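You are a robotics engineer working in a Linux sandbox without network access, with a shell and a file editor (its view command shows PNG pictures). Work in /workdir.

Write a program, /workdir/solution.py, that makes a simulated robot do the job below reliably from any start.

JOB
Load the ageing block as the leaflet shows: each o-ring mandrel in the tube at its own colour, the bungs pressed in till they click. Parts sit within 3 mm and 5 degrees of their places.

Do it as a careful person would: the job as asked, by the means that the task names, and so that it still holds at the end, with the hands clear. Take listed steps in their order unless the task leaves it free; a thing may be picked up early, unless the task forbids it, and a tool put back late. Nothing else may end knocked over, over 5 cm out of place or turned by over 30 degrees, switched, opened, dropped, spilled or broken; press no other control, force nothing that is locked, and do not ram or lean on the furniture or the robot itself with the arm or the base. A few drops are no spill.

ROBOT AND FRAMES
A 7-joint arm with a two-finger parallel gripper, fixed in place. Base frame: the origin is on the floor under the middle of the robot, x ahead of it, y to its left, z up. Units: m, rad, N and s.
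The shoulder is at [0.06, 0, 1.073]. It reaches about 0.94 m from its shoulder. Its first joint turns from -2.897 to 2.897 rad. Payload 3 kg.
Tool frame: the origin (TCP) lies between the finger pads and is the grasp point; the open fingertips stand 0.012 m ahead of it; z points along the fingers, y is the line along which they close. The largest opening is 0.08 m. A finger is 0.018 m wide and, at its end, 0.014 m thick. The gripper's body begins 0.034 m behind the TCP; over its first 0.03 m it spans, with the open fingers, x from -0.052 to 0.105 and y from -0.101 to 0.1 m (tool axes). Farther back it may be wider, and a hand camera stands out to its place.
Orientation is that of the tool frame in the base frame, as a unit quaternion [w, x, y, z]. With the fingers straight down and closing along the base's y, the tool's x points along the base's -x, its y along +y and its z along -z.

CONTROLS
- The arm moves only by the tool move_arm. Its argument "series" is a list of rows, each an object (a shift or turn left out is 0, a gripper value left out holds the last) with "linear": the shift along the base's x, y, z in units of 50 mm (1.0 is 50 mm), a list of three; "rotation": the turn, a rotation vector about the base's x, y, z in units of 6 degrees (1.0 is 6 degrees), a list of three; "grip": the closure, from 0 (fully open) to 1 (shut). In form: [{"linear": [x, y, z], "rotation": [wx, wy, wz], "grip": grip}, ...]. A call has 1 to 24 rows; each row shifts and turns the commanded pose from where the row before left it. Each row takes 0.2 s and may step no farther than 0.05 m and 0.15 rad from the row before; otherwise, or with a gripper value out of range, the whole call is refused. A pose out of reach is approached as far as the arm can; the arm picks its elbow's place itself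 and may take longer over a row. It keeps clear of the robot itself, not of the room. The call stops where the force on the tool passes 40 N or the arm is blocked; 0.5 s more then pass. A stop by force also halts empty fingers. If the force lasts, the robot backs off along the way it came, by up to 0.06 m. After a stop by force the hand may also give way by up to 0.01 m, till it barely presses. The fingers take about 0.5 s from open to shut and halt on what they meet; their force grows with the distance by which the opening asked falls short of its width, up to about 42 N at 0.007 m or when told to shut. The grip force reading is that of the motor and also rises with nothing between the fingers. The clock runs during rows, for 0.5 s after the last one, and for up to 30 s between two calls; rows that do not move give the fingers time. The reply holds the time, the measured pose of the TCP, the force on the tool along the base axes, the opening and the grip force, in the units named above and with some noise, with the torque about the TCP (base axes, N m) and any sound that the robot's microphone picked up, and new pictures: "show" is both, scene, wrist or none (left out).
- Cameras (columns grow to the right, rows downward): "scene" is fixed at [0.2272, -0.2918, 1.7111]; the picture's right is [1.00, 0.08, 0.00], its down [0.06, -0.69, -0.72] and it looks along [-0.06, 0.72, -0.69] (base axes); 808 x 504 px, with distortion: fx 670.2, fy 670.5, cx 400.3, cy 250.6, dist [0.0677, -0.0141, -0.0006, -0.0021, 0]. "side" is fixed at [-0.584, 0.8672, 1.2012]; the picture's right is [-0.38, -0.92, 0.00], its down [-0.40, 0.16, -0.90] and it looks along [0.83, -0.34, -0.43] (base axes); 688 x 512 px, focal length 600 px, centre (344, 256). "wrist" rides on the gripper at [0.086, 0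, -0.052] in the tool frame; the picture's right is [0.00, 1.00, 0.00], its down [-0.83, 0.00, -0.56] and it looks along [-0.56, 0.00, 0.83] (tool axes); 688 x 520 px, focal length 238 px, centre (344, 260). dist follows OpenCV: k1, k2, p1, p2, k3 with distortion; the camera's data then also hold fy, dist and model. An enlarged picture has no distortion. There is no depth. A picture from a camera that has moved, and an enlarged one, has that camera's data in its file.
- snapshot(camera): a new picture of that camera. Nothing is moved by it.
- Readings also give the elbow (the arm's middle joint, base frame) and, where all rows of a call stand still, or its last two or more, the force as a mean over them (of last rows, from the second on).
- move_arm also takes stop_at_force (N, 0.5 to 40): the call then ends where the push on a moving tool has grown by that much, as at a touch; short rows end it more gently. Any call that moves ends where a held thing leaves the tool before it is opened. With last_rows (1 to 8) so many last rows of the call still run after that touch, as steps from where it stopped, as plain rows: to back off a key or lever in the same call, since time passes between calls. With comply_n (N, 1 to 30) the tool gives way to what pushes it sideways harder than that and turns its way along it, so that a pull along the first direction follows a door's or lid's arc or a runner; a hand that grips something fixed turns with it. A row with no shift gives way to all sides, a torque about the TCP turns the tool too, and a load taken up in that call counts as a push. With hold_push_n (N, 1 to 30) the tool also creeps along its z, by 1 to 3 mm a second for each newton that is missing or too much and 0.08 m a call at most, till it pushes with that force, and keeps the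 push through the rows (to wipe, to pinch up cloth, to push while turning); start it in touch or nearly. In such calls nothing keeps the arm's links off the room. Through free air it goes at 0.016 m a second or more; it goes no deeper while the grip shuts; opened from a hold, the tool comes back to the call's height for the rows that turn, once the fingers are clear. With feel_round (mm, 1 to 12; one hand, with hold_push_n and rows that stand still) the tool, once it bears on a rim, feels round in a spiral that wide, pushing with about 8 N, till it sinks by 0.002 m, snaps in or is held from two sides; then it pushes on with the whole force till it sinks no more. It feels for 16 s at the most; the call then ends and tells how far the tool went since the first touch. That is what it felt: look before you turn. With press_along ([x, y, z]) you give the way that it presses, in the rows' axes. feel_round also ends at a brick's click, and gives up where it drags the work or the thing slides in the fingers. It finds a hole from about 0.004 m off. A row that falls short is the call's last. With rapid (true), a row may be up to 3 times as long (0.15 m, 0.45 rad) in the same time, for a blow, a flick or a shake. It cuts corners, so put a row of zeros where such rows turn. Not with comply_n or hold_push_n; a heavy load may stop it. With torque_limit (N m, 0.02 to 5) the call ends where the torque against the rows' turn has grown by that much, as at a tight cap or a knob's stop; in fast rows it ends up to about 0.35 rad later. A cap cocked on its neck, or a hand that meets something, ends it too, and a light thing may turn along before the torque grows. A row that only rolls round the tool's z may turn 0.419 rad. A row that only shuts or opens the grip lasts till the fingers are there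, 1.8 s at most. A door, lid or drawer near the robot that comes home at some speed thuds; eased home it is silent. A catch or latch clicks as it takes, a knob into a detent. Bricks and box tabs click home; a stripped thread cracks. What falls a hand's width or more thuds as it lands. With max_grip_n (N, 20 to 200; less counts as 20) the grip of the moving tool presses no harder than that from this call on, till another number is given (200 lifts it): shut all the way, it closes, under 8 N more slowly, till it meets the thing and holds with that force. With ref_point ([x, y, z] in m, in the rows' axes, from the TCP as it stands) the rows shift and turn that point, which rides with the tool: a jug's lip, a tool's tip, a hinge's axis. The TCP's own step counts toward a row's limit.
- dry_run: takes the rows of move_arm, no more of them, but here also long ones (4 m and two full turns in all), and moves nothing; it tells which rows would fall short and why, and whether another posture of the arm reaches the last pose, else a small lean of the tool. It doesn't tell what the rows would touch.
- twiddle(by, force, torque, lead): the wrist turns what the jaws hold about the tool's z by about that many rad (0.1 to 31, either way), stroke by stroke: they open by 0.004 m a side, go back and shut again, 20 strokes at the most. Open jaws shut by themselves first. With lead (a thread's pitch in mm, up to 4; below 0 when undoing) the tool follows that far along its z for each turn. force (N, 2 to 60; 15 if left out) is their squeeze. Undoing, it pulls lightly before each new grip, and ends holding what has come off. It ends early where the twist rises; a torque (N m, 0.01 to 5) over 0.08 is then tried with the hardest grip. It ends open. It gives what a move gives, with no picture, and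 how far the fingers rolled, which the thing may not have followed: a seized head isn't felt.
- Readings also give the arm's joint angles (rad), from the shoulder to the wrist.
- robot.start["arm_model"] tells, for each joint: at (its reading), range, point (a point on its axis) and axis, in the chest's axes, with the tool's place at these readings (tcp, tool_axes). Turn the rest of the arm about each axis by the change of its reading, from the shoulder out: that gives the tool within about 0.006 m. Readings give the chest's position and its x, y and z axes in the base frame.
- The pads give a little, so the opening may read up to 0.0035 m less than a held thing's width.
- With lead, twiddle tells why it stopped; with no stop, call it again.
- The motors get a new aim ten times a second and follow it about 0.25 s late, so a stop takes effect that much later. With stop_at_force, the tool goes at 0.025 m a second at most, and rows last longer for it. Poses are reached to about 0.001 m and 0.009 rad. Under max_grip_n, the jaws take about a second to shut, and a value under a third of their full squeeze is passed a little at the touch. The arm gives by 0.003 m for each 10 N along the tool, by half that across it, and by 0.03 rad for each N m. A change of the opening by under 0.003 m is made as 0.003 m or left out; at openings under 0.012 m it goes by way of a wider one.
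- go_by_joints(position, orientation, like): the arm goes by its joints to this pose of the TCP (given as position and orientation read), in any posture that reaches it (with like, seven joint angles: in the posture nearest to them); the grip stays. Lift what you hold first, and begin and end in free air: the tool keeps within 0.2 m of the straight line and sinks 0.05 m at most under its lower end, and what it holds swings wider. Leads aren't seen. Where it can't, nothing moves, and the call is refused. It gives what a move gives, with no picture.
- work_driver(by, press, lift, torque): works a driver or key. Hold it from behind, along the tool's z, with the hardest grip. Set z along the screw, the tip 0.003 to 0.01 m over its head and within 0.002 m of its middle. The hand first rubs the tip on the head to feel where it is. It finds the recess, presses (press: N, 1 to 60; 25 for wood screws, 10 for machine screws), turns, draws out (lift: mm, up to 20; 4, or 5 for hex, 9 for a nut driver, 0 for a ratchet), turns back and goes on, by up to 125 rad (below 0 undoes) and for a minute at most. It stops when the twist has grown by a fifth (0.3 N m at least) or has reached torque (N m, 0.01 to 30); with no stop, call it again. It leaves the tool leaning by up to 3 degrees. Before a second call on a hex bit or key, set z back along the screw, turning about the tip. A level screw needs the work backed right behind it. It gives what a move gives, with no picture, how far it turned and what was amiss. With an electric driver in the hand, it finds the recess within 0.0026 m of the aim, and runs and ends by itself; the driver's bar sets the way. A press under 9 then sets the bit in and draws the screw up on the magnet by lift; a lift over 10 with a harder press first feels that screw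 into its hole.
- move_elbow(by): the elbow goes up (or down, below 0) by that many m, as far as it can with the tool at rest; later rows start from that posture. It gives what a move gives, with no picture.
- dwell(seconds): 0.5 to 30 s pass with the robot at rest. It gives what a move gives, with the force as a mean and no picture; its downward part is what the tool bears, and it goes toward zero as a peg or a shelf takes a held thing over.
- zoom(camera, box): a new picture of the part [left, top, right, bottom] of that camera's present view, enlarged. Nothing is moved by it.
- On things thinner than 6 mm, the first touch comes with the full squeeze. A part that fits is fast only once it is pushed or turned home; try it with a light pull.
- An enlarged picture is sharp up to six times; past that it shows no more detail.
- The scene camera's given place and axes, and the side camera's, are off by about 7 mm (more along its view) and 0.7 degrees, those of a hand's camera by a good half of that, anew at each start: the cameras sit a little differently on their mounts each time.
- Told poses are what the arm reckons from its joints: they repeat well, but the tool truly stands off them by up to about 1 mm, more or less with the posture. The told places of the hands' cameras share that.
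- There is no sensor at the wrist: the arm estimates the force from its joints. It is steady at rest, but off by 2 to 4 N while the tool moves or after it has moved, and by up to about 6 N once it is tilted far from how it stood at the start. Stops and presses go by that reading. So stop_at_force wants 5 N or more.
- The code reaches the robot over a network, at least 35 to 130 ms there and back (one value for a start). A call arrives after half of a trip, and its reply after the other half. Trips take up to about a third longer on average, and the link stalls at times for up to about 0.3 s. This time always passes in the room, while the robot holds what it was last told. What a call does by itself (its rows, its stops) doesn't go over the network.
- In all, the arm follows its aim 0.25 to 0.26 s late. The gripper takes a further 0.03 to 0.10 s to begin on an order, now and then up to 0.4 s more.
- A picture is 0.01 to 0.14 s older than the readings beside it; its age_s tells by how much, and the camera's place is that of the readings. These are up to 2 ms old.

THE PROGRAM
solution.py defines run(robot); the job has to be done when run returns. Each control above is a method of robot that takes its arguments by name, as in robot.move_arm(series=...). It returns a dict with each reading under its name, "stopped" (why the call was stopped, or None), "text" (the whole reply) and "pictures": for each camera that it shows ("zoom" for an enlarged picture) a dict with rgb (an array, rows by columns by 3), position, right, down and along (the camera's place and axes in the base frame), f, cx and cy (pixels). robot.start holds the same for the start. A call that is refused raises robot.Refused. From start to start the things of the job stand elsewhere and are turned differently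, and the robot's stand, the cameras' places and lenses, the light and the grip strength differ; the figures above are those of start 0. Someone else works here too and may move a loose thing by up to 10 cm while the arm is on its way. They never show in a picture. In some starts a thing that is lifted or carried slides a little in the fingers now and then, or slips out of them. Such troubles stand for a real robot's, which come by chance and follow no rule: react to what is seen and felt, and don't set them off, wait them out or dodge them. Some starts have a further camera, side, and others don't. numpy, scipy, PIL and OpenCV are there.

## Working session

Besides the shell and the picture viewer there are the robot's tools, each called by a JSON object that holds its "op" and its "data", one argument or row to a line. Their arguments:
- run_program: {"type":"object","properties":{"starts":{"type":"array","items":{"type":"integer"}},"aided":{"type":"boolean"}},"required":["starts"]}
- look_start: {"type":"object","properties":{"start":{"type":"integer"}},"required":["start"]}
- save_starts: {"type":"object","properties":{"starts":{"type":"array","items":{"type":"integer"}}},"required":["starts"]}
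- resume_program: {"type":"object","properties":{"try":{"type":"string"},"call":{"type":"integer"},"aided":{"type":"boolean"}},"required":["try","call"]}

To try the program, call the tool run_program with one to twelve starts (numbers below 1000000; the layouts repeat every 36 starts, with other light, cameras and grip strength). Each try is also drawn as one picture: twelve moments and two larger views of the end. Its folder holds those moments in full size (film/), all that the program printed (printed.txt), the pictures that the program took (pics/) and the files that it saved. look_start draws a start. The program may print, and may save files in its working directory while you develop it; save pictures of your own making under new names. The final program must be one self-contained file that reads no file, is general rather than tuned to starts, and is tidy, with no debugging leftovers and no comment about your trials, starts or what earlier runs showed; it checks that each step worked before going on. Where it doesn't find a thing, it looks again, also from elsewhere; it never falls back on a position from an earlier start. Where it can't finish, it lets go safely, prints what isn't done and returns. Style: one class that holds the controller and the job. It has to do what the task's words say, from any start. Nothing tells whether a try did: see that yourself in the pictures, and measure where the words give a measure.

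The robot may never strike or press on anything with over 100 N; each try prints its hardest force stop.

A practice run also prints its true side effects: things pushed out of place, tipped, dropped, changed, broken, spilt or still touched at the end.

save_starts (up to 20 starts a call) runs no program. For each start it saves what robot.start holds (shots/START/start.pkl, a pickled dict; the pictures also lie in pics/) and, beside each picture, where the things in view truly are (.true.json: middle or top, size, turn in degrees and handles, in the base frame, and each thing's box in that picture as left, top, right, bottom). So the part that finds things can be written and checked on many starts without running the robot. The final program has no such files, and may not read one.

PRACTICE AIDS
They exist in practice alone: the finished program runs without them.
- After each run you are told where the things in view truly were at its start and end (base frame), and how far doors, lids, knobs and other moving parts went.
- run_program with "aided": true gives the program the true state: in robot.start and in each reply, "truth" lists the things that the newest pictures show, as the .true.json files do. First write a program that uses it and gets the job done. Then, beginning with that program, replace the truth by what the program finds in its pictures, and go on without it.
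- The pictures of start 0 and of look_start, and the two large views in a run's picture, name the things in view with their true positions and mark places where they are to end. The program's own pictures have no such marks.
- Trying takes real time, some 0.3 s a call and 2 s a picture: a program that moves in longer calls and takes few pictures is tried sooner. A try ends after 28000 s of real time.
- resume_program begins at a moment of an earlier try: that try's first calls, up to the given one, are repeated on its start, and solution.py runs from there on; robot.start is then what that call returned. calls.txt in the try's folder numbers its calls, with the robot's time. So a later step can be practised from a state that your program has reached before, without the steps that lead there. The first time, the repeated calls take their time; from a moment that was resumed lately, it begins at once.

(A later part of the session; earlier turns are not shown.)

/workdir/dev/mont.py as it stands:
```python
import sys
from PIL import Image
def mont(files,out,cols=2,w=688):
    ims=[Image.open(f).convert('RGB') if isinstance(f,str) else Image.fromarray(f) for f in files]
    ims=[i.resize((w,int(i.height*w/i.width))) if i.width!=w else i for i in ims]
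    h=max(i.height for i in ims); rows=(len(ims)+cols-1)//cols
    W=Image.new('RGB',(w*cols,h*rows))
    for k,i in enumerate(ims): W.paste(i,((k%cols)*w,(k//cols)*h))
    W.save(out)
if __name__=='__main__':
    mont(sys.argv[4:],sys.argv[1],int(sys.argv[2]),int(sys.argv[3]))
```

```bash
cd /workdir && cat src/45_partfit.py; cat dev/wrap.py; cat dev/x_cocked.py; cat dev/mkresume.py; ls runs | tail -15
```

```text
def make_part(kind, pose, colour=None):
    """`station` is set once the part is in the block, and `home` once it sits there as it should."""
    return Record(kind=kind, colour=colour, pose=pose, station=None, home=False, out_of_reach=False, score=0.0)


def colour_for(kind, station):
    """The colour of the part that belongs in a station; only mandrels have one."""
    return STATIONS[station] if kind == "mandrel" else None


def lowest_point(kind, tilt):
    """How far a part that is tilted so far reaches over its foot's middle; negative for under it."""
    return min(height * np.cos(tilt) - radius * abs(np.sin(tilt)) for radius, height, _ in KINDS[kind].profile) * MM


def rest_pose(kind, point, tilt, yaw):
    """The pose of a part that rests on a level top with its middle over a point, tilted towards yaw."""
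    pose = make_pose([0, 0, 0], UP * yaw) @ make_pose([0, 0, 0], [0, tilt, 0])
    pose[:3, 3] = point - pose[:3, 2] * [1, 1, 0] * KINDS[kind].length / 2 - UP * lowest_point(kind, tilt)
    return pose


def part_box(kind, pose):
    radius = KINDS[kind].radius
    return make_box(pose, [[-radius, -radius, 0.0]], [[radius, radius, KINDS[kind].length]])


def axis_point(part, height):
    return apply(part.pose, [0, 0, height])


def middle_of(part):
    return axis_point(part, KINDS[part.kind].length / 2)


def top_of(part):
    return axis_point(part, KINDS[part.kind].length)


def tilt_of(pose):
    return np.arccos(np.clip(pose[2, 2], -1, 1))


def is_lying(pose):
    return abs(pose[2, 2]) < 0.8


def yaw_of(pose):
    return np.arctan2(-pose[0, 1], pose[1, 1])


@functools.cache
def section(kind):
    """A part's cross-section as a mask, by height and radius in steps of 0.1 mm, slightly shrunk."""
    corners = np.array([corner[:2] for corner in KINDS[kind].profile]) * 10 + [0, 10]
    mask = cv2.fillPoly(np.zeros((900, 200), np.uint8), [np.round(corners).astype(np.int32)], 1)
    return cv2.erode(mask, np.ones((5, 5), np.uint8)).astype(bool)


def meets_part(kind, points, rays):
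    """Which rays, from points in the part's frame, run into the part."""
    ways = points[:, None] + unit(rays)[:, None] * np.geomspace(0.6 * MM, 50 * MM, 40)[:, None]
    rows = np.clip(ways[..., 2] * 1e4 + 10.5, 0, 899).astype(int)
    columns = np.clip(np.hypot(ways[..., 0], ways[..., 1]) * 1e4 + 0.5, 0, 199).astype(int)
    return section(kind)[rows, columns].any(1)


def part_edges(part, eye):
    """The edges of a part that show from an eye given in the part's frame."""
    profile = KINDS[part.kind].profile
    corners = np.array([corner[:2] for corner in profile]) * MM
    tints = [np.array(TINTS[part.colour if corner[2] == "own" else corner[2]]) for corner in profile]
    runs = unit(np.diff(corners, axis=0))
    distance, towards = np.hypot(*eye[:2]) + 1e-9, np.arctan2(eye[1], eye[0])
    grazing = corners[:-1, 0] * runs[:, 1] + (eye[2] - corners[:-1, 1]) * runs[:, 0]
    outlines, creases = [], []

    def swept(section_points, radial):
        return radial * section_points[..., :1] + UP * section_points[..., 1:]

    for index, run in enumerate(runs):
        length = np.linalg.norm(corners[index + 1] - corners[index])
        if abs(grazing[index]) < abs(run[1]) * distance and length > 2 * MM and run[1] > 0:
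            shares = np.linspace(0.08, 0.92, int(length / (1.5 * MM)) + 1)[:, None]
            for side in (-1, 1):
                radial = heading(towards + side * np.arccos(grazing[index] / (run[1] * distance)))
                points = swept(corners[index] + shares * length * run, radial)
                outlines.append(make_edges(points, swept(run, radial), radial, unit(tints[index]), 1.0))
        if index == 0:
            continue
        angles = np.linspace(-np.pi, np.pi, max(int(corners[index, 0] / (0.22 * MM)), 28), endpoint=False)
        radial = heading(towards + angles)
        points, along = swept(corners[index], radial), np.cross(UP, radial)
        before, after = (runs[i, 1] * distance * np.cos(angles) > grazing[i] for i in (index - 1, index))
        bend = runs[index - 1, 0] * run[1] - runs[index - 1, 1] * run[0]
        rim = make_edges(points, along, swept(run, radial), unit(tints[index - 1] - tints[index]), 1.0)
        if rim.tint.any() or bend > 0.6:
            creases.append(some_edges(rim, before & after))
        if rim.tint.any() and part.kind == "tube":
            creases.append(some_edges(make_edges(points, along, UP, np.zeros(3), 0.5), ~before & ~after))
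        if bend > 0:
            for facing, outward, tint in ((before & ~after, runs[index - 1], tints[index - 1]),
                                          (after & ~before, -run, tints[index])):
                outlines.append(some_edges(make_edges(points, along, swept(outward, radial), unit(tint), 1.0), facing))
    outline = join_edges(outlines)
    outline.tint[meets_part(part.kind, outline.points, outline.points - eye)] = 0
    edges = join_edges([outline] + creases)
    if part.kind == "tube":
        return edges
    return some_edges(edges, ~meets_part(part.kind, edges.points, eye - edges.points))


def with_gleam(edges, eye, up):
    """A lying pipe's sides hardly show, but a bright stripe runs along it; eye and up are in its own frame."""
    middle = np.arctan2(*(unit(eye[:2]) + up[:2])[::-1])
    heights = np.arange(3, 61, 1.5) * MM
    radii = np.where(np.abs(heights - 22.5 * MM) < 5.5 * MM, 7 * MM, 4 * MM)
    stripe = [make_edges(np.outer(radii, heading(middle + side * 22 * DEG)) + np.outer(heights, UP), UP,
                         heading(middle + side * 90 * DEG), -unit(TINTS["black"]), 1.0) for side in (-1, 1)]
    edges.weight = np.where(np.abs(edges.along[:, 2]) > 0.5, 0.2, 1.0)
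    return join_edges([edges, *stripe])


def shown_edges(part, pose, eye):
    """The edges of a part at a pose that show from an eye given in the part's frame."""
    edges = part_edges(part, eye)
    return with_gleam(edges, eye, pose[2, :3]) if part.kind == "pipe" and is_lying(pose) else edges


def visible_edges(view, part, pose, floor=0.0, squash=1.0):
    """A part's edges in a view, leaving out those under the height `floor` or behind the hand.

    `squash` is the share of its width that the fingers leave it.
    """
    across = pose[:3, :3].T @ view.tool[:3, 1]
    shape = np.eye(3) - (1 - squash) * np.outer(across, across)
    edges = shown_edges(part, pose, np.linalg.solve(shape, apply(np.linalg.inv(pose), view.eye)))
    edges.points, edges.along = edges.points @ shape, edges.along @ shape
    return unhidden(view, edges, pose, floor)


def fit_resting(view, part, reach, floor=0.0, rise=0.3 * MM, lean=0.2 * DEG):
    """A part's pose near where it is believed to be; `rise` and `lean` are the doubts about it."""
    lying = is_lying(part.pose)
    freedoms = [*LEVEL_FREEDOMS, shift_along(UP, rise), turn_about(part.pose[:3, 1], lean + 2 * DEG * lying),
                turn_about(UP, 5 * DEG) if lying else turn_about(part.pose[:3, 0], lean)]
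    step = max(0.8 * MM, pixel_size(view, middle_of(part)) * 1.5)
    turns = span(2.5 * reach / KINDS[part.kind].length * lying, 3 * step / KINDS[part.kind].length)
    sweep = lattice(span(reach, step), span(reach, step), span(rise // MM * MM, 1 * MM), [0], [0], turns)
    edges_at = functools.partial(visible_edges, view, part, floor=floor)
    return fit_pose(view, edges_at, part.pose, sweep, np.array(freedoms), step)


def fit_in_space(views, part, floor):
    """Refines a part's pose on several views at once, and notes their support as its score."""
    freedoms = [*LEVEL_FREEDOMS]
    if is_lying(part.pose) or part.station is not None:
        freedoms += [shift_along(UP, 3 * MM), *(turn_about(axis, 5 * DEG) for axis in part.pose[:3, :2].T)]
    for reach in (2.5 * MM, 1.2 * MM):
        sightings = [(view, visible_edges(view, part, part.pose, floor)) for view in views]
        sightings = [(view, edges) for view, edges in sightings if len(edges.points) >= 20]
        if len(sightings) < 2:
            part.score = 0.0
            return
        part.pose = snap_to_edges(sightings, part.pose, middle_of(part), np.array(freedoms), reach)
    part.score = np.median([edge_support(view, edges, part.pose[None], 0.25 * MM)[0] for view, edges in sightings])


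def fit_seated(view, part, block, rise=0.3 * MM):
    """The pose of a part in the block, from what shows of it over the thing that it sits in."""
    floor = block[2, 3] + (0.0 if part.kind == "mandrel" else KINDS[part.kind].entry)
    return fit_resting(view, part, 2.5 * MM, floor, rise, 0.5 * DEG)


def fit_held(view, part, grip, across, along, swing):
    """The pose of a part in the fingers, near the pose `grip` in the tool frame.

    The pads leave it free in their plane: to shift across and along its axis, and to swing, by up to these amounts.
    """
    pose = view.tool @ grip
    x, y, z = pose[:3, :3].T
    twists = np.array([shift_along(x, 1.0), shift_along(z, 1.0), turn_about(y, 1.0)])
    sweep = lattice(span(across, 1 * MM), span(along, 1 * MM), span(swing, 2 * MM / KINDS[part.kind].length)) @ twists
    doubts = np.minimum([[across], [along / 4], [swing / 4]], [[2 * MM], [2 * MM], [3 * DEG]])
    freedoms = np.array([*twists * doubts, shift_along(y, 0.5 * MM), turn_about(x, 0.3 * DEG)])
    return best_fit(fit_pose(view, functools.partial(visible_edges, view, part, squash=squash), pose, sweep, freedoms)
                    for squash in (1.0, BUNG_SQUASH)[: 1 + (part.kind == "bung")])


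def between_pads(grip):
    """A part's pose in the tool frame once the pads have squared and centred it, unless they hold it by its ends."""
    if abs(grip[1, 2]) > 0.9:
        return grip
    axis = unit(grip[:3, 2] * [1, 0, 1])
    return make_pose(grip[:3, 3] * [1, 0, 1], np.column_stack([np.cross([0, 1, 0], axis), [0, 1, 0], axis]))


def follow_grip(view, part, grip):
    """The held part's pose in the tool frame, which was `grip`. A slide, and a swing still more, has to be clear."""
    fits = [fit_held(view, part, grip, 3 * MM, 0.4 * MM, 0.0)]
    for across, along, swing, doubt in ((4, 14, 0, 0.0), (4, 4, 8, 0.04), (14, 14, 28, 0.07)):
        pose, support = fit_held(view, part, grip, across * MM, along * MM, swing * DEG)
        fits.append((pose, support - SURE[part.kind].slid - doubt))
    return np.linalg.inv(view.tool) @ best_fit(fits)[0]


def plumb(tool, grip, foot):
    """The tool's pose, turned no more than needed, that has the held part upright with its foot at a point."""
    return make_pose(foot, UP * yaw_of(tool @ grip)) @ np.linalg.inv(grip)




import pickle, time, traceback
np.set_printoptions(precision=1, suppress=True, linewidth=200)
LOG = []
LINES = []
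MUTE = []
DROP = {}
LIMIT = [9]
def say(*a):
    LINES.append(" ".join(str(x) for x in a))

class Proxy:
    def __init__(s, robot):
        s._r = robot; s.start = robot.start; s.Refused = robot.Refused; s.n = 0; s.texts = []; s.truth = robot.start.get("truth"); s.t = 0; s.fmax = 0
    def __getattr__(s, name):
        f = getattr(s._r, name)
        def g(**k):
            r = f(**k); s.n += 1
            if r.get("truth"): s.truth = r["truth"]
            s.t = r.get("t", s.t); s.fmax = max(s.fmax, r.get("force", [0, 0, 0])[2])
            s.texts.append(f"#{s.n} {name} { {a: (len(b) if a == 'series' else b) for a, b in k.items()} } " + " | ".join(f"{a}={r[a]}" for a in r if a not in ("text", "pictures", "truth", "chest position", "chest axes", "elbow", "moment", "orientation") and r[a] is not None and not a.startswith("joints allow")))
            if name == "dry_run": s.texts.append(r["text"])
            if r.get("heard"): say("   heard", r["heard"], "call", s.n)
            if r.get("stopped") and "as much as was asked" not in r["stopped"]: say("   STOP", s.n, r["stopped"][:150])
            return r
        return g

def _wrapfit(name):
    f = globals()[name]
    def g(view, *a, **k):
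        import copy
        a0 = copy.deepcopy(a)
        pose, sup = f(view, *a, **k)
        if MUTE: return pose, sup
        LOG.append((name, view.call, view.tool, view.opening, view.mount, None, a0, k, pose, sup))
        if name == "fit_held":
            G = np.linalg.inv(view.tool) @ pose; L = [0, 0, KINDS[a[0].kind].length]
            say(f"   held#{view.call} {sup:.2f} dfoot", (G - a[1])[:3, 3] * 1e3, "dtop", (apply(G, L) - apply(a[1], L)) * 1e3)
        elif name == "fit_resting":
            L = [0, 0, KINDS[a[0].kind].length]
            say(f"   {a[0].kind}#{view.call} {sup:.2f} dfoot", (pose - a0[0].pose)[:3, 3] * 1e3, "dtop", (apply(pose, L) - apply(a0[0].pose, L)) * 1e3)
        else:
            say(f"   block#{view.call} {sup:.2f} d", (pose - a0[0])[:3, 3] * 1e3)
        return pose, sup
    globals()[name] = g
for _n in ("fit_held", "fit_resting", "fit_block"): _wrapfit(_n)

_askew = spot_askew
def spot_askew(views, kind, station, entry):
    t = time.time(); p = _askew(views, kind, station, entry)
    LOG.append(("askew", [v.call for v in views], kind, station, entry))
    say("   askew", kind, station, round(p.score, 2), "foot-entry", (p.pose[:3, 3] - entry) * 1e3, "tilt", round(tilt_of(p.pose) / DEG), "middle", middle_of(p) * 1e3, "s", round(time.time() - t, 1))
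    return p

class Probe(BlockLoader):
    def tag(s, v):
        v.call = s.robot.n; v.mount = s.mount; LOG.append(("view", v.call, v.tool, v.opening)); return v
    def look(s): return s.tag(super().look())
    def zoom(s, *a): return s.tag(super().zoom(*a))
    def read_bench(s, views):
        LOG.append(("read_bench", [v.call for v in views], pickle.loads(pickle.dumps({k: v for k, v in vars(s).items() if k != "robot"})), s.robot.truth))
        super().read_bench(views)
        say("bench", list(s.holders), " ".join(f"{(p.colour or p.kind)[:3]}{'' if p.pose[2,2]>.9 else '~'}:{p.score:.2f}" for p in s.parts if p.station is None), "call", s.robot.n)
        for p in [p for p in s.leads if (p.kind, p.colour) in s.missing() and s.is_free(middle_of(p))][:4]: say("   lead", p.kind, round(p.score, 2), middle_of(p) * 1e3, "tilt", round(tilt_of(p.pose) / DEG), "yaw", round(yaw_of(p.pose) / DEG))
    def choose_grasp(s, kind, station):
        t = time.time(); part, hold, op = super().choose_grasp(kind, station); tool = part.pose @ hold
        say(f"{kind} {station} tilt {round(tilt_of(part.pose) / DEG)} call {s.robot.n} t {s.robot.t}: at", (part.pose[:3, 3] * 1e3).round(), "turn", round(wrist_turn(tool) / DEG), "lean", round(np.arcsin(-tool[2, 0]) / DEG), "hold", (hold[:3, 3] * 1e3).round(), "open", round(op * 1e3), "plan s", round(time.time() - t, 1))
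        return part, hold, op
    def load(s, attempt, kind, station):
        LOG.append(("state", s.robot.n, pickle.loads(pickle.dumps({k: v for k, v in vars(s).items() if k != "robot"})), kind, station, attempt))
        s.now = (kind, station)
        super().load(attempt, kind, station)
    def persist(s, tries, *a):
        return super().persist(min(tries, LIMIT[0]), *a)
    def approach(s, station):
        s.dropping = DROP.pop(s.now, None)
        return super().approach(station)
    def glide(s, poses, opening=None, from_row=0):
        if getattr(s, "dropping", None) is not None and s.held:
            k, s.dropping = min(s.dropping, len(poses) - 1), None
            w = KINDS[s.held.kind].width; kind = s.held.kind; s.held = None
            s.follow(poses[:k + 1], w + 8 * MM, k - 1)
            s.lost_at = s.tool[:3, 3]; say("DROPPED at", s.lost_at * 1e3)
            raise RuntimeError(f"the {kind} was dropped for the test")
        super().glide(poses, opening, from_row)
    def note(s, reply):
        if getattr(s, "robot", None) is not None and s.robot.texts and s.robot.texts[-1].split()[1] == "move_elbow": say("   elbow", np.round(s.joints, 2), "->", np.round(reply["joint angles"], 2))
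        s.force = np.array(reply["force"])
        return super().note(reply)
    def inspect(s, point):
        n = s.robot.n; t = time.time(); st = pickle.loads(pickle.dumps({k: v for k, v in vars(s).items() if k != "robot"}))
        say("inspect", point * 1e3, "missing", s.missing()); MUTE.append(1)
        try: r = super().inspect(point)
        finally: MUTE.pop()
        LOG.append(("inspect", [l[1] for l in LOG if l[0] == "view" and l[1] > n], st, point, s.robot.truth))
        say("   ->", r, "calls", n, s.robot.n, "s", round(time.time() - t))
        return r
    def adopt(s, candidates):
        n = len(s.parts); super().adopt(candidates)
        if MUTE:
            for p in s.parts[n:]: say("   found", p.kind, p.colour, round(p.score, 2), middle_of(p) * 1e3, "tilt", round(tilt_of(p.pose) / DEG), "yaw", round(yaw_of(p.pose) / DEG))
    def insert(s, station):
        r = super().insert(station)
        kind = s.held.kind
        say("   in: turn", round(wrist_turn(s.tool) / DEG), "foot-seat", ((s.tool @ s.grip)[:3, 3] - s.seat(kind, station)) * 1e3, "w", s.opening)
        return r
    def put_down(s):
        say("put down call", s.robot.n); super().put_down(); p = s.parts[-1]; say("   rest", p.pose[:3, 3] * 1e3, "tilt", round(tilt_of(p.pose) / DEG))
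    def check_upright(s):
        g = s.grip; n = len(LOG)
        try: super().check_upright()
        finally: say("   upright?", " ".join(f"{l[-1]:.2f}/{tilt_of(l[-2]) / DEG:.0f}" for l in LOG[n:] if l[0] == "fit_held"))
    def is_seated(s, view, kind, station):
        r = super().is_seated(view, kind, station)
        if not r: say("   not seated", kind, station)
        return r
    def push(s, *a):
        say("   pushed: from", round(((s.tool @ s.grip)[2, 3] - s.seat("bung", 0)[2]) * 1e3, 1), s.force.round())
        super().push(*a)
        say("   pushed", max(a[0]), "foot z", round(((s.tool @ s.grip)[2, 3] - s.seat("bung", 0)[2]) * 1e3, 1), "turn", round(wrist_turn(s.tool) / DEG), "snapped", s.snapped, "Fmax", s.robot.fmax); s.robot.fmax = 0

def print(*a):
    say("!!", *a); NOTES.append(f"[{PROXY.n}] " + " ".join(str(x) for x in a))
NOTES = []
STATE = None
EXPERIMENT = lambda job: job.do_job()

def run(robot):
    global PROXY
    import builtins
    PROXY = Proxy(robot); t = time.time()
    if STATE:
        import base64, zlib
        PROXY.start = {**robot.move_arm(series=[{}]), "pictures": robot.snapshot(camera="wrist")["pictures"]}
    job = Probe(PROXY)
    if STATE:
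        vars(job).update({k: v for k, v in pickle.loads(zlib.decompress(base64.b64decode(STATE))).items() if k not in ("tool", "opening", "force")})
        for p in job.parts: vars(p).setdefault("home", p.station is not None); vars(p).setdefault("out_of_reach", False)
        Probe.get_bearings = lambda s, attempt: None
    try:
        EXPERIMENT(job)
    except Exception:
        NOTES.append(traceback.format_exc()[-900:])
    open("detail.txt", "w").write("\n".join(LINES + NOTES)); open("texts.txt", "w").write("\n".join(PROXY.texts))
    pickle.dump(LOG, open("log.pkl", "wb"))
    builtins.print("\n".join(NOTES[-12:])); builtins.print("loaded", len(job.loaded()), "clicked", len(job.clicked), "calls", PROXY.n, "real", round(time.time() - t))

def EXPERIMENT(job):
    kind, station = CASE
    job.parts = [p for p in job.parts if not (p.kind == kind and p.station is None)]
    for attempt in range(1, 6):
        try:
            job.load(attempt, kind, station); break
        except RuntimeError as e:
            print("Setback:", e)
# mkresume.py RUN INDEX [experiment.py]: solution.py that goes on from the INDEXth load of RUN
import sys,pickle,base64,zlib,subprocess
run,index=sys.argv[1],int(sys.argv[2])
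st=[l for l in pickle.load(open(f'/workdir/runs/{run}/log.pkl','rb')) if l[0]=='state'][index]
subprocess.run(['/workdir/mk.sh'])
with open('/workdir/solution.py','a') as f:
    f.write(f"\nSTATE = {base64.b64encode(zlib.compress(pickle.dumps(st[2])))!r}\n")
    if len(sys.argv)>3: f.write(open(sys.argv[3]).read())
print('resume at call',st[1])
045_start32
045_start33
045_start34
045_start35
046_start30
047_start186
047_start30
047_start31
048_start31
049_start31
050_start186
051_start186
052_start186
053_start31
054_start31
```

```bash
cd /workdir && cat src/20_geom.py src/35_hand.py; sed -n 1,230p src/50_spot.py
```

```text
def make_pose(position, turn=(0.0, 0.0, 0.0)):
    """The pose with this position and rotation (a matrix or a rotation vector)."""
    pose = np.eye(4)
    pose[:3, :3] = turn if np.ndim(turn) == 2 else Rotation.from_rotvec(turn).as_matrix()
    pose[:3, 3] = position
    return pose


def raised(pose, height):
    return make_pose(UP * height) @ pose


def apply(pose, points):
    return np.asarray(points) @ pose[:3, :3].T + pose[:3, 3]


def unit(vectors):
    vectors = np.asarray(vectors, float)
    return vectors / (np.linalg.norm(vectors, axis=-1, keepdims=True) + 1e-12)


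def wrap(angle):
    return (angle + np.pi) % (2 * np.pi) - np.pi


def heading(angle):
    return np.stack([np.cos(angle), np.sin(angle), np.zeros_like(angle)], axis=-1)


def bearing(point):
    """The direction in which a point lies from the shoulder."""
    return np.arctan2(point[1] - SHOULDER[1], point[0] - SHOULDER[0])


def polar(point):
    """A point's bearing, and its level distance from the shoulder."""
    return bearing(point), np.hypot(*(point - SHOULDER)[:2])


def tool_axes(yaw, lean=0.0):
    """Fingers down and the camera towards yaw; a lean tips the fingers away from the camera."""
    x = heading(yaw)
    upright = np.column_stack([x, np.cross(-UP, x), -UP])
    return upright @ Rotation.from_rotvec([0, -lean, 0]).as_matrix()


def lattice(*axes):
    """All combinations of the given values, one to a row."""
    return np.stack(np.meshgrid(*axes, indexing="ij"), axis=-1).reshape(-1, len(axes))


def span(reach, step):
    count = int(round(reach / step))
    return np.arange(-count, count + 1) * step


def make_box(pose, low, high):
    """A box by its corners in the frame of a pose; with rows of corners, several boxes."""
    return Record(pose=pose, low=np.array(low, float), high=np.array(high, float))


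def hand_box(tool, opening, rows=slice(None)):
    """The hand as boxes, or some of them. The fingers come last."""
    gap = opening / 2 / MM
    boxes = np.array([
        [(-22, -102, -75), (22, 102, -34)],
        [(-33, -102, -122), (33, 102, -75)],
        [(-53, -18, -88), (-22, 18, -41)],
        [(65, -22, -88), (117, 22, -40)],
        [(22, -8, -102), (75, 8, -68)],
        [(-80, -85, -260), (80, 85, -104)],
        [(-11, gap, -34), (11, gap + 27, -14)],
        [(-11, -gap - 27, -34), (11, -gap, -14)],
        [(-10, gap, -14), (10, gap + 19, -5)],
        [(-10, -gap - 19, -14), (10, -gap, -5)],
        [(-9, gap, -5), (9, gap + 14, 12)],
        [(-9, -gap - 14, -5), (9, -gap, 12)],
    ]) * MM
    return make_box(tool, boxes[rows, 0], boxes[rows, 1])


def tip_box(tool, opening):
    return hand_box(tool, opening, slice(-2, None))


def hand_view(picture, tool, opening, mount):
    """A view of the hand camera, placed by the tool's pose and the calibrated mount."""
    view = make_view(picture)
    view.tool, view.opening, view.told_axes = tool, opening, view.axes
    aim_view(view, mount)
    return view


def aim_view(view, mount):
    view.eye = apply(view.tool, CAMERA_MOUNT + mount[:3])
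    view.axes = Rotation.from_rotvec(mount[3:]).as_matrix() @ view.told_axes


def hidden_by(view, box, points):
    """Which points have the box between them and the eye."""
    to_box = np.linalg.inv(box.pose)
    eye = apply(to_box, view.eye)
    rays = (apply(to_box, points) - eye)[..., None, :]
    rays = np.where(np.abs(rays) < 1e-9, 1e-9, rays)
    first, second = (box.low - eye) / rays, (box.high - eye) / rays
    enter, leave = np.minimum(first, second).max(-1), np.maximum(first, second).min(-1)
    return ((enter < leave) & (enter > 0) & (enter < 1)).any(-1)


def hidden_by_hand(view, points):
    if view.tool is None:
        return np.zeros(points.shape[:-1], bool)
    hand = hand_box(view.tool, view.opening + 3 * MM, [0, 6, 7, 8, 9, 10, 11])
    return hidden_by(view, make_box(view.tool, hand.low - 1 * MM, hand.high + 1 * MM), points)


def block_box(pose):
    return make_box(pose, BLOCK_SIZE * [-0.5, -0.5, -1], BLOCK_SIZE * [0.5, 0.5, 0])


def leaflet_box(x, y, yaw, bench):
    """The leaflet's face, by the middle of its lower edge and the way it looks."""
    pose = make_pose([x, y, bench], UP * yaw) @ make_pose([0, 0, 0], [0, -LEAFLET_LEAN, 0])
    return make_box(pose, [-3 * MM, -LEAFLET_WIDTH / 2, 0], [0, LEAFLET_WIDTH / 2, LEAFLET_LENGTH])


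def holder_box(kind, pose):
    half = HOLDERS[kind].width / 2
    return make_box(pose, [-half, -half, 0], [half, half, HOLDER_HEIGHT])


def holder_holes(kind, height):
    return lattice(*[np.array([-0.5, 0.5]) * HOLDERS[kind].pitch] * 2, [height])


def box_distance(box, points):
    local = apply(np.linalg.inv(box.pose), points)
    return np.linalg.norm(local - np.clip(local, box.low, box.high), axis=-1)


def open_pixels(view, boxes):
    """A mask of the picture: one where neither the hand nor one of the boxes shows."""
    height, width = view.log.shape[:2]
    pixels = lattice(np.arange(0, height, 4), np.arange(0, width, 4))[:, ::-1] + 1.5
    ends = view.eye + np.c_[(pixels - view.centre) / view.focal, np.ones(len(pixels))] @ view.axes
    covered = hidden_by_hand(view, ends)
    for box in boxes:
        covered |= hidden_by(view, box, ends)
    mask = (~covered).reshape(-1, (width + 3) // 4).astype(np.float32)
    return cv2.resize(mask, None, fx=4, fy=4)[:height, :width]


def bench_colour(views, block):
    """The colour of the bench: the palest and bluest of what lies round the block."""
    points = apply(block, lattice(span(0.2, 0.01), span(0.12, 0.01), [-BLOCK_SIZE[2]]))
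    colours = []
    for view in views:
        pixels = project(view, points)
        colours.append(sample(view.log, pixels)[sample(open_pixels(view, [block_box(block)]), pixels) > 0.99])
    colours = np.concatenate(colours)
    paleness = colours @ SHADE_AXES.T @ [1, -3, -3]
    return np.median(colours[paleness > np.percentile(paleness, 60)], axis=0)


def shade_map(view, bench, name):
    """How much each pixel is of the named shade, from 0 to 1."""
    middle, spread = (np.array(values, np.float32) for values in SHADES[name])
    off = ((cv2.GaussianBlur(view.log, (0, 0), 0.8) - bench) @ SHADE_AXES.T - middle) / spread
    return 1 / (1 + np.einsum("...c,...c", off, off) ** 2 / 2)


def spot_leaflet(views, bench, block):
    """The leaflet's face, found by the step from card to anything else along its outline."""
    height = block[2, 3] - BLOCK_SIZE[2]
    masks = [open_pixels(view, [block_box(block)]) for view in views]
    layers = [np.dstack([shade_map(view, bench, "card") * mask, mask]) for view, mask in zip(views, masks)]
    across, upward = np.linspace(-0.47, 0.47, 10) * LEAFLET_WIDTH, np.linspace(0.05, 0.95, 6) * LEAFLET_LENGTH
    sides = [(lattice([0], across, [0]), -UP), (lattice([0], across, [LEAFLET_LENGTH]), UP)]
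    sides += [(lattice([0], [side * LEAFLET_WIDTH / 2], upward), [0, side, 0]) for side in (-1, 1)]
    best = np.array([*block[:2, 3] + heading(bearing(block[:3, 3]))[:2] * 0.1, bearing(block[:3, 3]) + np.pi])
    for reach, step, swing in ((0.3, 20 * MM, 75 * DEG), (24 * MM, 6 * MM, 9 * DEG), (6 * MM, 2 * MM, 2 * DEG)):
        border = [np.vstack([points + side * 0.8 * step * np.array(out) for points, out in sides]) for side in (-1, 1)]
        places = lattice(span(reach, step), span(reach, step), [0])
        scores = {}
        for yaw in best[2] + span(swing, step / 0.2):
            points = apply(leaflet_box(*best[:2], yaw, height).pose, np.array(border)) + places[:, None, None]
            steps = 0
            for view, layer in zip(views, layers):
                inside, outside = sample(layer, project(view, points)).transpose(1, 0, 2, 3)
                steps = steps + (inside[..., 0] * outside[..., 1] - outside[..., 0] * inside[..., 1]).mean(1)
            scores[(*best[:2] + places[steps.argmax(), :2], yaw)] = steps.max()
        best = np.array(max(scores, key=scores.get))
    return leaflet_box(*best, height)


def make_chart(views, bench, middle, reach, height, boxes):
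    """Views of the bench, to be laid over one another on a grid; what the boxes hide doesn't count."""
    steps = span(reach, CELL)
    return Record(views=views, bench=bench, cells=lattice(steps, steps, [0]).reshape(len(steps), -1, 3)
                  + [*middle[:2], height], masks=[open_pixels(view, boxes) for view in views])


def agreement(chart, name, heights):
    """For each cell, how well all views show a shade at these heights over it."""
    total, weight = 0.0, 1e-6
    for view, mask in zip(chart.views, chart.masks):
        layer = np.dstack([np.log(shade_map(view, chart.bench, name) + 0.3) * mask, mask])
        for height in heights:
            values = sample(layer, project(view, chart.cells + UP * height))
            total, weight = total + values[..., 0], weight + values[..., 1]
    return (np.exp(total / weight) - 0.3) * ramp(weight / len(heights), 0.2, 0.8)


def stands_out(level, distance, radius, rim):
    """A map's mean where `distance` is under the radius, less its mean in a rim round that."""
    inside, around = distance <= radius, (distance > radius + CELL) & (distance <= radius + CELL + rim)
    return cv2.filter2D(level.astype(np.float32), -1, inside / inside.sum() - around / around.sum())


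def confirm(views, edges_in, pose, pivot, sweep):
    """The twist of a pose that the edges in all views bear out best: (pose, edge support)."""
    poses = shifted(pose, pivot, sweep)
    total, weight = 0.0, 1e-6
    for view in views:
        edges = edges_in(view)
        if len(edges.points) >= 10:
            share = edges.weight.sum() / np.linalg.norm(pivot - view.eye) ** 2
            sparse = some_edges(edges, slice(None, None, len(edges.points) // 120 + 1))
            total, weight = total + share * edge_support(view, sparse, poses, 1 * MM), weight + share
    support = np.broadcast_to(total / weight, len(poses))
    return poses[support.argmax()], support.max()


def confirm_part(views, part, reach, floor=0.0, rise=0.0):
    """Moves a part to where the views show it best, and notes their support as its score."""
    turns = span(12 * DEG * is_lying(part.pose), 4 * DEG)
    sweep = lattice(span(reach, 1.5 * MM), span(reach, 1.5 * MM), span(rise, 2 * MM), [0], [0], turns)
    part.pose, part.score = confirm(views, lambda view: visible_edges(view, part, part.pose, floor), part.pose,
                                    middle_of(part), sweep)
    return part


def spot_standing(chart, kind, colour):
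    """The upright parts of a kind that the views suggest by their shade, each with its edge support."""
    model = KINDS[kind]
    level = agreement(chart, colour or model.shade, model.body)
    score = stands_out(level, np.hypot(*np.meshgrid(span(0.04, CELL), span(0.04, CELL))), model.core, 9 * MM)
    parts = [make_part(kind, make_pose(chart.cells[i, j]), colour) for i, j in peaks(score, 0.07, 5)[:14]]
    return [confirm_part(chart.views, part, 21 * MM if kind == "tube" else 9 * MM) for part in parts]


def spot_fallen(chart, kind, colour, is_free):
    """The fallen parts of a kind that the views suggest at points that are free, each with its edge support."""
    model = KINDS[kind]
    level = agreement(chart, colour or model.shade, [model.radius])
    x, y = np.meshgrid(span(0.07, CELL), span(0.07, CELL), indexing="ij")
    yaws, half = np.arange(0, 180, 10) * DEG, max(model.length / 2 - model.core, 0)
    distances = [np.hypot(np.maximum(np.abs(x * np.cos(yaw) + y * np.sin(yaw)) - half, 0),
                          y * np.cos(yaw) - x * np.sin(yaw)) for yaw in yaws]
    scores = np.array([stands_out(level, distance, model.core, 9 * MM) for distance in distances])
    parts = []
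    for i, j in [cell for cell in peaks(scores.max(0), 0.05, 6)[:40] if is_free(chart.cells[tuple(cell)])][:5]:
        turns = yaws[scores[:, i, j].argmax()] + np.arange(0, 360, 180 if half else 24) * DEG
        for tilt in model.falls:
            for yaw in turns[: 1 if tilt == 180 else None]:
                part = make_part(kind, rest_pose(kind, chart.cells[i, j], tilt * DEG, yaw), colour)
                parts.append(confirm_part(chart.views, part, 12 * MM if half else 6 * MM))
    return parts


def scan_lying(chart, kind, colour, is_free):
    """The lying parts of a kind that their outlines in a small chart's first view suggest, each with its support."""
    view, point = chart.views[0], chart.cells.mean((0, 1))
    steps, yaws = span(np.ptp(chart.cells[..., 0]) / 2, 2 * MM), np.arange(0, 360, 6) * DEG
    sweep, supports = lattice(steps, steps, *[[0.0]] * 4), []
    for yaw in yaws:
        pose = rest_pose(kind, point, 90 * DEG, yaw)
        edges = shown_edges(make_part(kind, pose, colour), pose, apply(np.linalg.inv(pose), point + UP * OVERHEAD))
        sparse = some_edges(edges, slice(None, None, len(edges.points) // 60 + 1))
        supports.append(edge_support(view, sparse, shifted(pose, point, sweep), 1 * MM))
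    places, best = point + sweep[:, :3], np.argmax(supports, axis=0)
    score = np.max(supports, axis=0) * sample(chart.masks[0], project(view, places + UP * KINDS[kind].radius))
    found = [i * len(steps) + j for i, j in peaks(score.reshape(len(steps), -1), 0.15, 4)]
    poses = [rest_pose(kind, places[index], KINDS[kind].falls[0] * DEG, yaws[best[index]] + turn)
             for index in [index for index in found if is_free(places[index])][:8] for turn in (0, np.pi)]
    return [confirm_part(chart.views, make_part(kind, pose, colour), 9 * MM) for pose in poses]


def leaning(views, part, level):
    """A lying part as it would be with one end or the other propped up, each with its edge support."""
    point = np.array([*middle_of(part)[:2], level])
    poses = [rest_pose(part.kind, point, tilt * DEG, yaw_of(part.pose) + turn)
             for tilt in (55, 67, 79, 101, 113, 125) for turn in (0, np.pi)]
    return [confirm_part(views, make_part(part.kind, pose, part.colour), 12 * MM) for pose in poses]


def spot_askew(views, kind, station, entry):
    """The likeliest pose of a part that stands high or askew in an opening, as a part with its edge support."""
    model, parts = KINDS[kind], []
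    sunk = (model.entry - model.seat) / 2
    step = 2.5 * MM / (model.length - sunk)
    for turn in lattice(span(model.askew * DEG, step), span(model.askew * DEG, step), [0]):
        if np.linalg.norm(turn) < model.askew * DEG:
            part = make_part(kind, make_pose(entry, turn) @ make_pose(-UP * sunk))
            part.station = station
            parts.append(confirm_part(views, part, 4.5 * MM, entry[2], sunk))
    parts = sorted(parts, key=lambda part: -part.score)[:5]
    for part in parts:
        fit_in_space(views, part, entry[2])
    return max(parts, key=lambda part: part.score)


def holder_edges(kind):
    """The border of a holder's top, and the holes for tubes."""
    holes = holder_holes(kind, HOLDER_HEIGHT) if kind == "tube" else []
    return join_edges([rectangle_edges(UP * HOLDER_HEIGHT, [HOLDERS[kind].width] * 2, 14, np.zeros(3), 1.0)]
                      + [hole_edges(middle, 16 * MM, 12, 1.0) for middle in holes])


def spot_holder(chart, kind, former, may_stand):
    """The holder for a kind of part, where it was before or at a point where it may stand; or None."""
    level = agreement(chart, "slate", [HOLDER_HEIGHT])
    x, y = np.meshgrid(span(0.1, CELL), span(0.1, CELL), indexing="ij")
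    yaws = np.arange(0, 90, 5) * DEG
    distances = [np.maximum(np.abs(x * np.cos(yaw) + y * np.sin(yaw)), np.abs(y * np.cos(yaw) - x * np.sin(yaw)))
                 for yaw in yaws]
    scores = np.array([stands_out(level, distance, HOLDERS[kind].width / 2, 12 * MM) for distance in distances])
    cells = [(i, j) for i, j in peaks(scores.max(0), 0.1, 8) if may_stand(chart.cells[i, j])][:8]
    starts = [make_pose(chart.cells[i, j], UP * yaws[scores[:, i, j].argmax()]) for i, j in cells]
    edges = holder_edges(kind)

    def fit(start, reach):
        sweep = lattice(span(reach, 2 * MM), span(reach, 2 * MM), [0], [0], [0], span(12 * DEG, 3 * DEG))
        return confirm(chart.views, functools.partial(unhidden, edges=edges, pose=start), start, start[:3, 3], sweep)

    for reach in (12 * MM, 36 * MM):
        fits = [fit(start, reach) for start in starts + ([former.pose] if former else [])]
        pose, _ = best_fit([(None, 0.5)] + [each for each in fits if may_stand(each[0][:3, 3])])
        if pose is not None:
            return holder_box(kind, pose)
    return None
```

```bash
cd /workdir && head -60 runs/054_start31/detail.txt | cut -c1-170; ls runs/054_start31/pics | head -40 | tr '\n' ' '; cat dev/pc.py
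```

```text
   elbow [ 0.2  0.3  0.4  2.2 -0.2  0.7  0.1] -> [ 0.2  0.3  0.4  2.2 -0.2  0.7  0.1]
   block#4 0.61 d [-0.5 -0.5  0. ]
   bung#5 0.38 dfoot [-0.3 -2.7  1.3] dtop [-0.3 -2.7  1.3]
   not seated bung 3
   elbow [ 0.   0.3  0.6  2.1 -0.1  0.7 -1. ] -> [ 0.5  0.3  0.2  2.1  0.1  0.7 -1.2]
   block#8 0.87 d [ 0.7 -0.1  0. ]
   bung#9 0.44 dfoot [ 1.  -3.3  0.7] dtop [ 1.  -3.3  0.7]
   not seated bung 3
   block#12 0.68 d [-1.   0.9  0. ]
   bung#13 0.30 dfoot [-1.7  0.4 -8.7] dtop [-1.7  0.4 -8.7]
   not seated bung 3
   askew bung 3 0.8 foot-entry [-1.9  8.   0.4] tilt 47 middle [514.  355.2 839.2] s 9.6
   bung#17 0.78 dfoot [-0.1  0.1  0.3] dtop [-0.   0.1  0.3]
   bung#21 0.81 dfoot [ 0.6 -0.2  0.4] dtop [ 0.5 -0.3  0.4]
   elbow [ 1.3  0.4 -0.6  2.2 -0.8  0.4  1.9] -> [ 1.   0.3 -0.3  2.2 -1.   0.5  2. ]
   block#26 0.77 d [0.  0.2 0. ]
   held#27 0.12 dfoot [-0.9 -0.   0.6] dtop [-0.9 -0.   0.6]
   held#27 0.19 dfoot [-1.6  0.   4.9] dtop [-1.6  0.   4.9]
   held#27 0.21 dfoot [-0.8  0.   4.3] dtop [-0.8  0.   4.3]
   held#27 0.19 dfoot [21.7  0.  -3.6] dtop [13.6  0.   5.2]
   tube#27 0.52 dfoot [-0.3 -0.7  0. ] dtop [-0.3 -0.8  0. ]
   held#29 0.14 dfoot [ 2.4  0.  -1.6] dtop [ 2.4  0.  -1.6]
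   held#29 0.18 dfoot [ 4.3 -0.   8.1] dtop [ 4.3 -0.   8.1]
   held#29 0.21 dfoot [ 7.4  0.  -0.6] dtop [4.3 0.  1.9]
   held#29 0.25 dfoot [4.5 0.  9.3] dtop [10.   0.   6.7]
   pushed: from 12.0 [-0.  0.  3.]
   pushed 8 foot z 12.7 turn -58 snapped False Fmax 7.5
   held#39 0.15 dfoot [ 2.5 -0.  -1.6] dtop [ 2.5 -0.  -1.6]
   held#39 0.19 dfoot [3.2 0.  8.5] dtop [3.2 0.  8.5]
   held#39 0.21 dfoot [7.1 0.  0.4] dtop [3.9 0.  2.8]
   held#39 0.26 dfoot [20.9 -0.  -1.6] dtop [15.  -0.   3.7]
   pushed: from 12.6 [-2.  0.  3.]
   pushed 8 foot z 13.2 turn -58 snapped False Fmax 7.4
   held#47 0.18 dfoot [ 2.4 -0.  -1.6] dtop [ 2.4 -0.  -1.6]
   held#47 0.19 dfoot [ 4.6  0.  12.5] dtop [ 4.6  0.  12.5]
   held#47 0.23 dfoot [ 7.   0.  -1.4] dtop [3.8 0.  1. ]
   held#47 0.25 dfoot [ 7.1  0.  10.5] dtop [ 5.5  0.  11.7]
   pushed: from 16.2 [-1.  1.  2.]
   pushed 8 foot z 16.7 turn -58 snapped False Fmax 8.4
   held#55 0.14 dfoot [ 0.8 -0.  -0.5] dtop [ 0.8 -0.  -0.5]
   held#55 0.20 dfoot [ 3.7  0.  13. ] dtop [ 3.7  0.  13. ]
   held#55 0.24 dfoot [1.2 0.  4.3] dtop [-1.9  0.   6.8]
   held#55 0.25 dfoot [23.3 -0.   3.4] dtop [18.8 -0.   7.2]
   pushed: from 14.3 [0. 1. 4.]
   pushed 8 foot z 14.9 turn -58 snapped False Fmax 6.9
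   held#65 0.16 dfoot [ 2.4 -0.  -1.6] dtop [ 2.4 -0.  -1.6]
   held#65 0.21 dfoot [ 3.9 -0.  -1.1] dtop [ 3.9 -0.  -1.1]
   held#65 0.21 dfoot [ 4.4 -0.  -1.2] dtop [ 1.3 -0.   1.2]
   held#65 0.26 dfoot [ 7.3  0.  12.3] dtop [ 4.2  0.  14.7]
   pushed: from 17.1 [-0. -1.  2.]
   pushed 8 foot z 18.3 turn -58 snapped False Fmax 9.2
   held#73 0.15 dfoot [ 2.8  0.  -1.8] dtop [ 2.8  0.  -1.8]
   held#73 0.22 dfoot [1.1 0.  0.5] dtop [1.1 0.  0.5]
   held#73 0.21 dfoot [ 6.6 -0.  -1.6] dtop [ 3.4 -0.   0.9]
   held#73 0.28 dfoot [18.   0.   2.4] dtop [14.7  0.   4.9]
   pushed: from 17.2 [-0.  0.  4.]
   pushed 8 foot z 19.0 turn -57 snapped False Fmax 6.8
   held#83 0.14 dfoot [ 1.   0.  -0.7] dtop [ 1.   0.  -0.7]
   held#83 0.19 dfoot [-1.1  0.   2.2] dtop [-1.1  0.   2.2]
   held#83 0.23 dfoot [3.9 0.  0.1] dtop [0.7 0.  2.6]
393_zoom.json 393_zoom.png 395_wrist.json 395_wrist.png 399_wrist.json 399_wrist.png 400_zoom.json 400_zoom.png 404_wrist.json 404_wrist.png 405_zoom.json 405_zoom.png 408_wrist.json 408_wrist.png 409_zoom.json 409_zoom.png 412_wrist.json 412_wrist.png 413_zoom.json 413_zoom.png 417_zoom.json 417_zoom.png 423_wrist.json 423_wrist.png 424_zoom.json 424_zoom.png 426_zoom.json 426_zoom.png 436_zoom.json 436_zoom.png 444_zoom.json 444_zoom.png 453_zoom.json 453_zoom.png 463_zoom.json 463_zoom.png 472_zoom.json 472_zoom.png 482_zoom.json 482_zoom.png # pc.py RUN OUT call... : montage of the pictures taken at these calls of a final-build run
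import sys,glob,os
from mont import mont
run=sys.argv[1]; d=f'/workdir/runs/{run}'
calls=[int(l.split()[0]) for l in open(d+'/calls.txt') if l.split()[3] in('snapshot','zoom')]
files=[f for f in sorted(glob.glob(d+'/pics/*.png'),key=lambda f:int(os.path.basename(f).split('_')[0])) if not os.path.basename(f).startswith('000')]
files=files[len(files)-len(calls):]
lo,hi=int(sys.argv[3]),int(sys.argv[4])
sel=[(c,f) for c,f in zip(calls,files) if lo<=c<=hi]
print([(c,os.path.basename(f)) for c,f in sel])
mont([f for _,f in sel],sys.argv[2],4,420)
```

```bash
cd /workdir/dev && python3 -c "
from mont import mont
d='/workdir/runs/054_start31/pics/'
mont([d+f for f in ['400_zoom.png','409_zoom.png','413_zoom.png','417_zoom.png','423_wrist.png','424_zoom.png','426_zoom.png','436_zoom.png']],'/tmp/m.png',4,420)"; sed -n 14,28p ../runs/054_start31/texts.txt | cut -c1-260
```

```text
#14 dry_run {'series': 1} every row is in reach=
every row is in reach
#15 move_arm {'series': 9} t=553.5 | position=[0.5162, 0.348, 0.8992] | force=[-0.3, -0.3, 0.9] | mean force=[-0.18, -0.08, 0.86] | grip_width=0.0609 | finger_force=0.0 | joint angles=[0.742, 0.318, -0.091, 2.126, 0.045, 0.703, 0.965]
#16 snapshot {'camera': 'wrist'} taken=
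#17 zoom {'camera': 'wrist', 'box': [305, 214, 416, 325]} 4.69 times; it has an f, cx and cy of its own=
#18 move_arm {'series': 4} t=555.3 | position=[0.5167, 0.3483, 0.8799] | force=[1.7, -0.4, 1.8] | mean force=[1.34, -0.58, 1.69] | grip_width=0.0609 | finger_force=0.0 | joint angles=[0.737, 0.354, -0.086, 2.133, 0.052, 0.656, 0.955]
#19 move_arm {'series': 7, 'stop_at_force': 8} t=557.3 | position=[0.5164, 0.3483, 0.846] | force=[0.6, -2.4, 2.0] | grip_width=0.0609 | finger_force=0.0 | joint angles=[0.731, 0.426, -0.077, 2.131, 0.061, 0.586, 0.948]
#20 move_arm {'series': 3} t=558.5 | position=[0.5166, 0.3484, 0.847] | force=[0.0, -2.2, 1.5] | mean force=[-0.01, -2.16, 1.59] | grip_width=0.0609 | finger_force=0.0 | joint angles=[0.731, 0.422, -0.077, 2.131, 0.061, 0.59, 0.949]
#21 zoom {'camera': 'wrist', 'box': [286, 266, 448, 429]} 3.19 times; it has an f, cx and cy of its own=
#22 move_arm {'series': 1} t=560.2 | position=[0.5166, 0.3485, 0.8471] | force=[0.1, -2.1, 1.5] | mean force=[0.09, -2.05, 1.53] | grip_width=0.0344 | finger_force=40.4 | joint angles=[0.731, 0.422, -0.077, 2.131, 0.061, 0.59, 0.949]
#23 dry_run {'series': 1} every row is in reach=
every row is in reach
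#24 move_arm {'series': 12} t=563.4 | position=[0.5128, 0.3554, 0.8764] | force=[-0.5, 0.4, 2.2] | mean force=[-0.33, 0.56, 2.01] | grip_width=0.0344 | finger_force=39.8 | joint angles=[1.304, 0.4, -0.595, 2.244, -0.803, 0.415, 1.848]
#25 move_elbow {'by': 0.1} t=564.8 | position=[0.5132, 0.355, 0.8762] | force=[-0.7, 0.4, 1.4] | grip_width=0.0344 | finger_force=39.5 | joint angles=[0.988, 0.351, -0.274, 2.224, -0.981, 0.503, 1.957] | out of reach, approached as far as the arm can=row 1
#26 snapshot {'camera': 'wrist'} taken=
```

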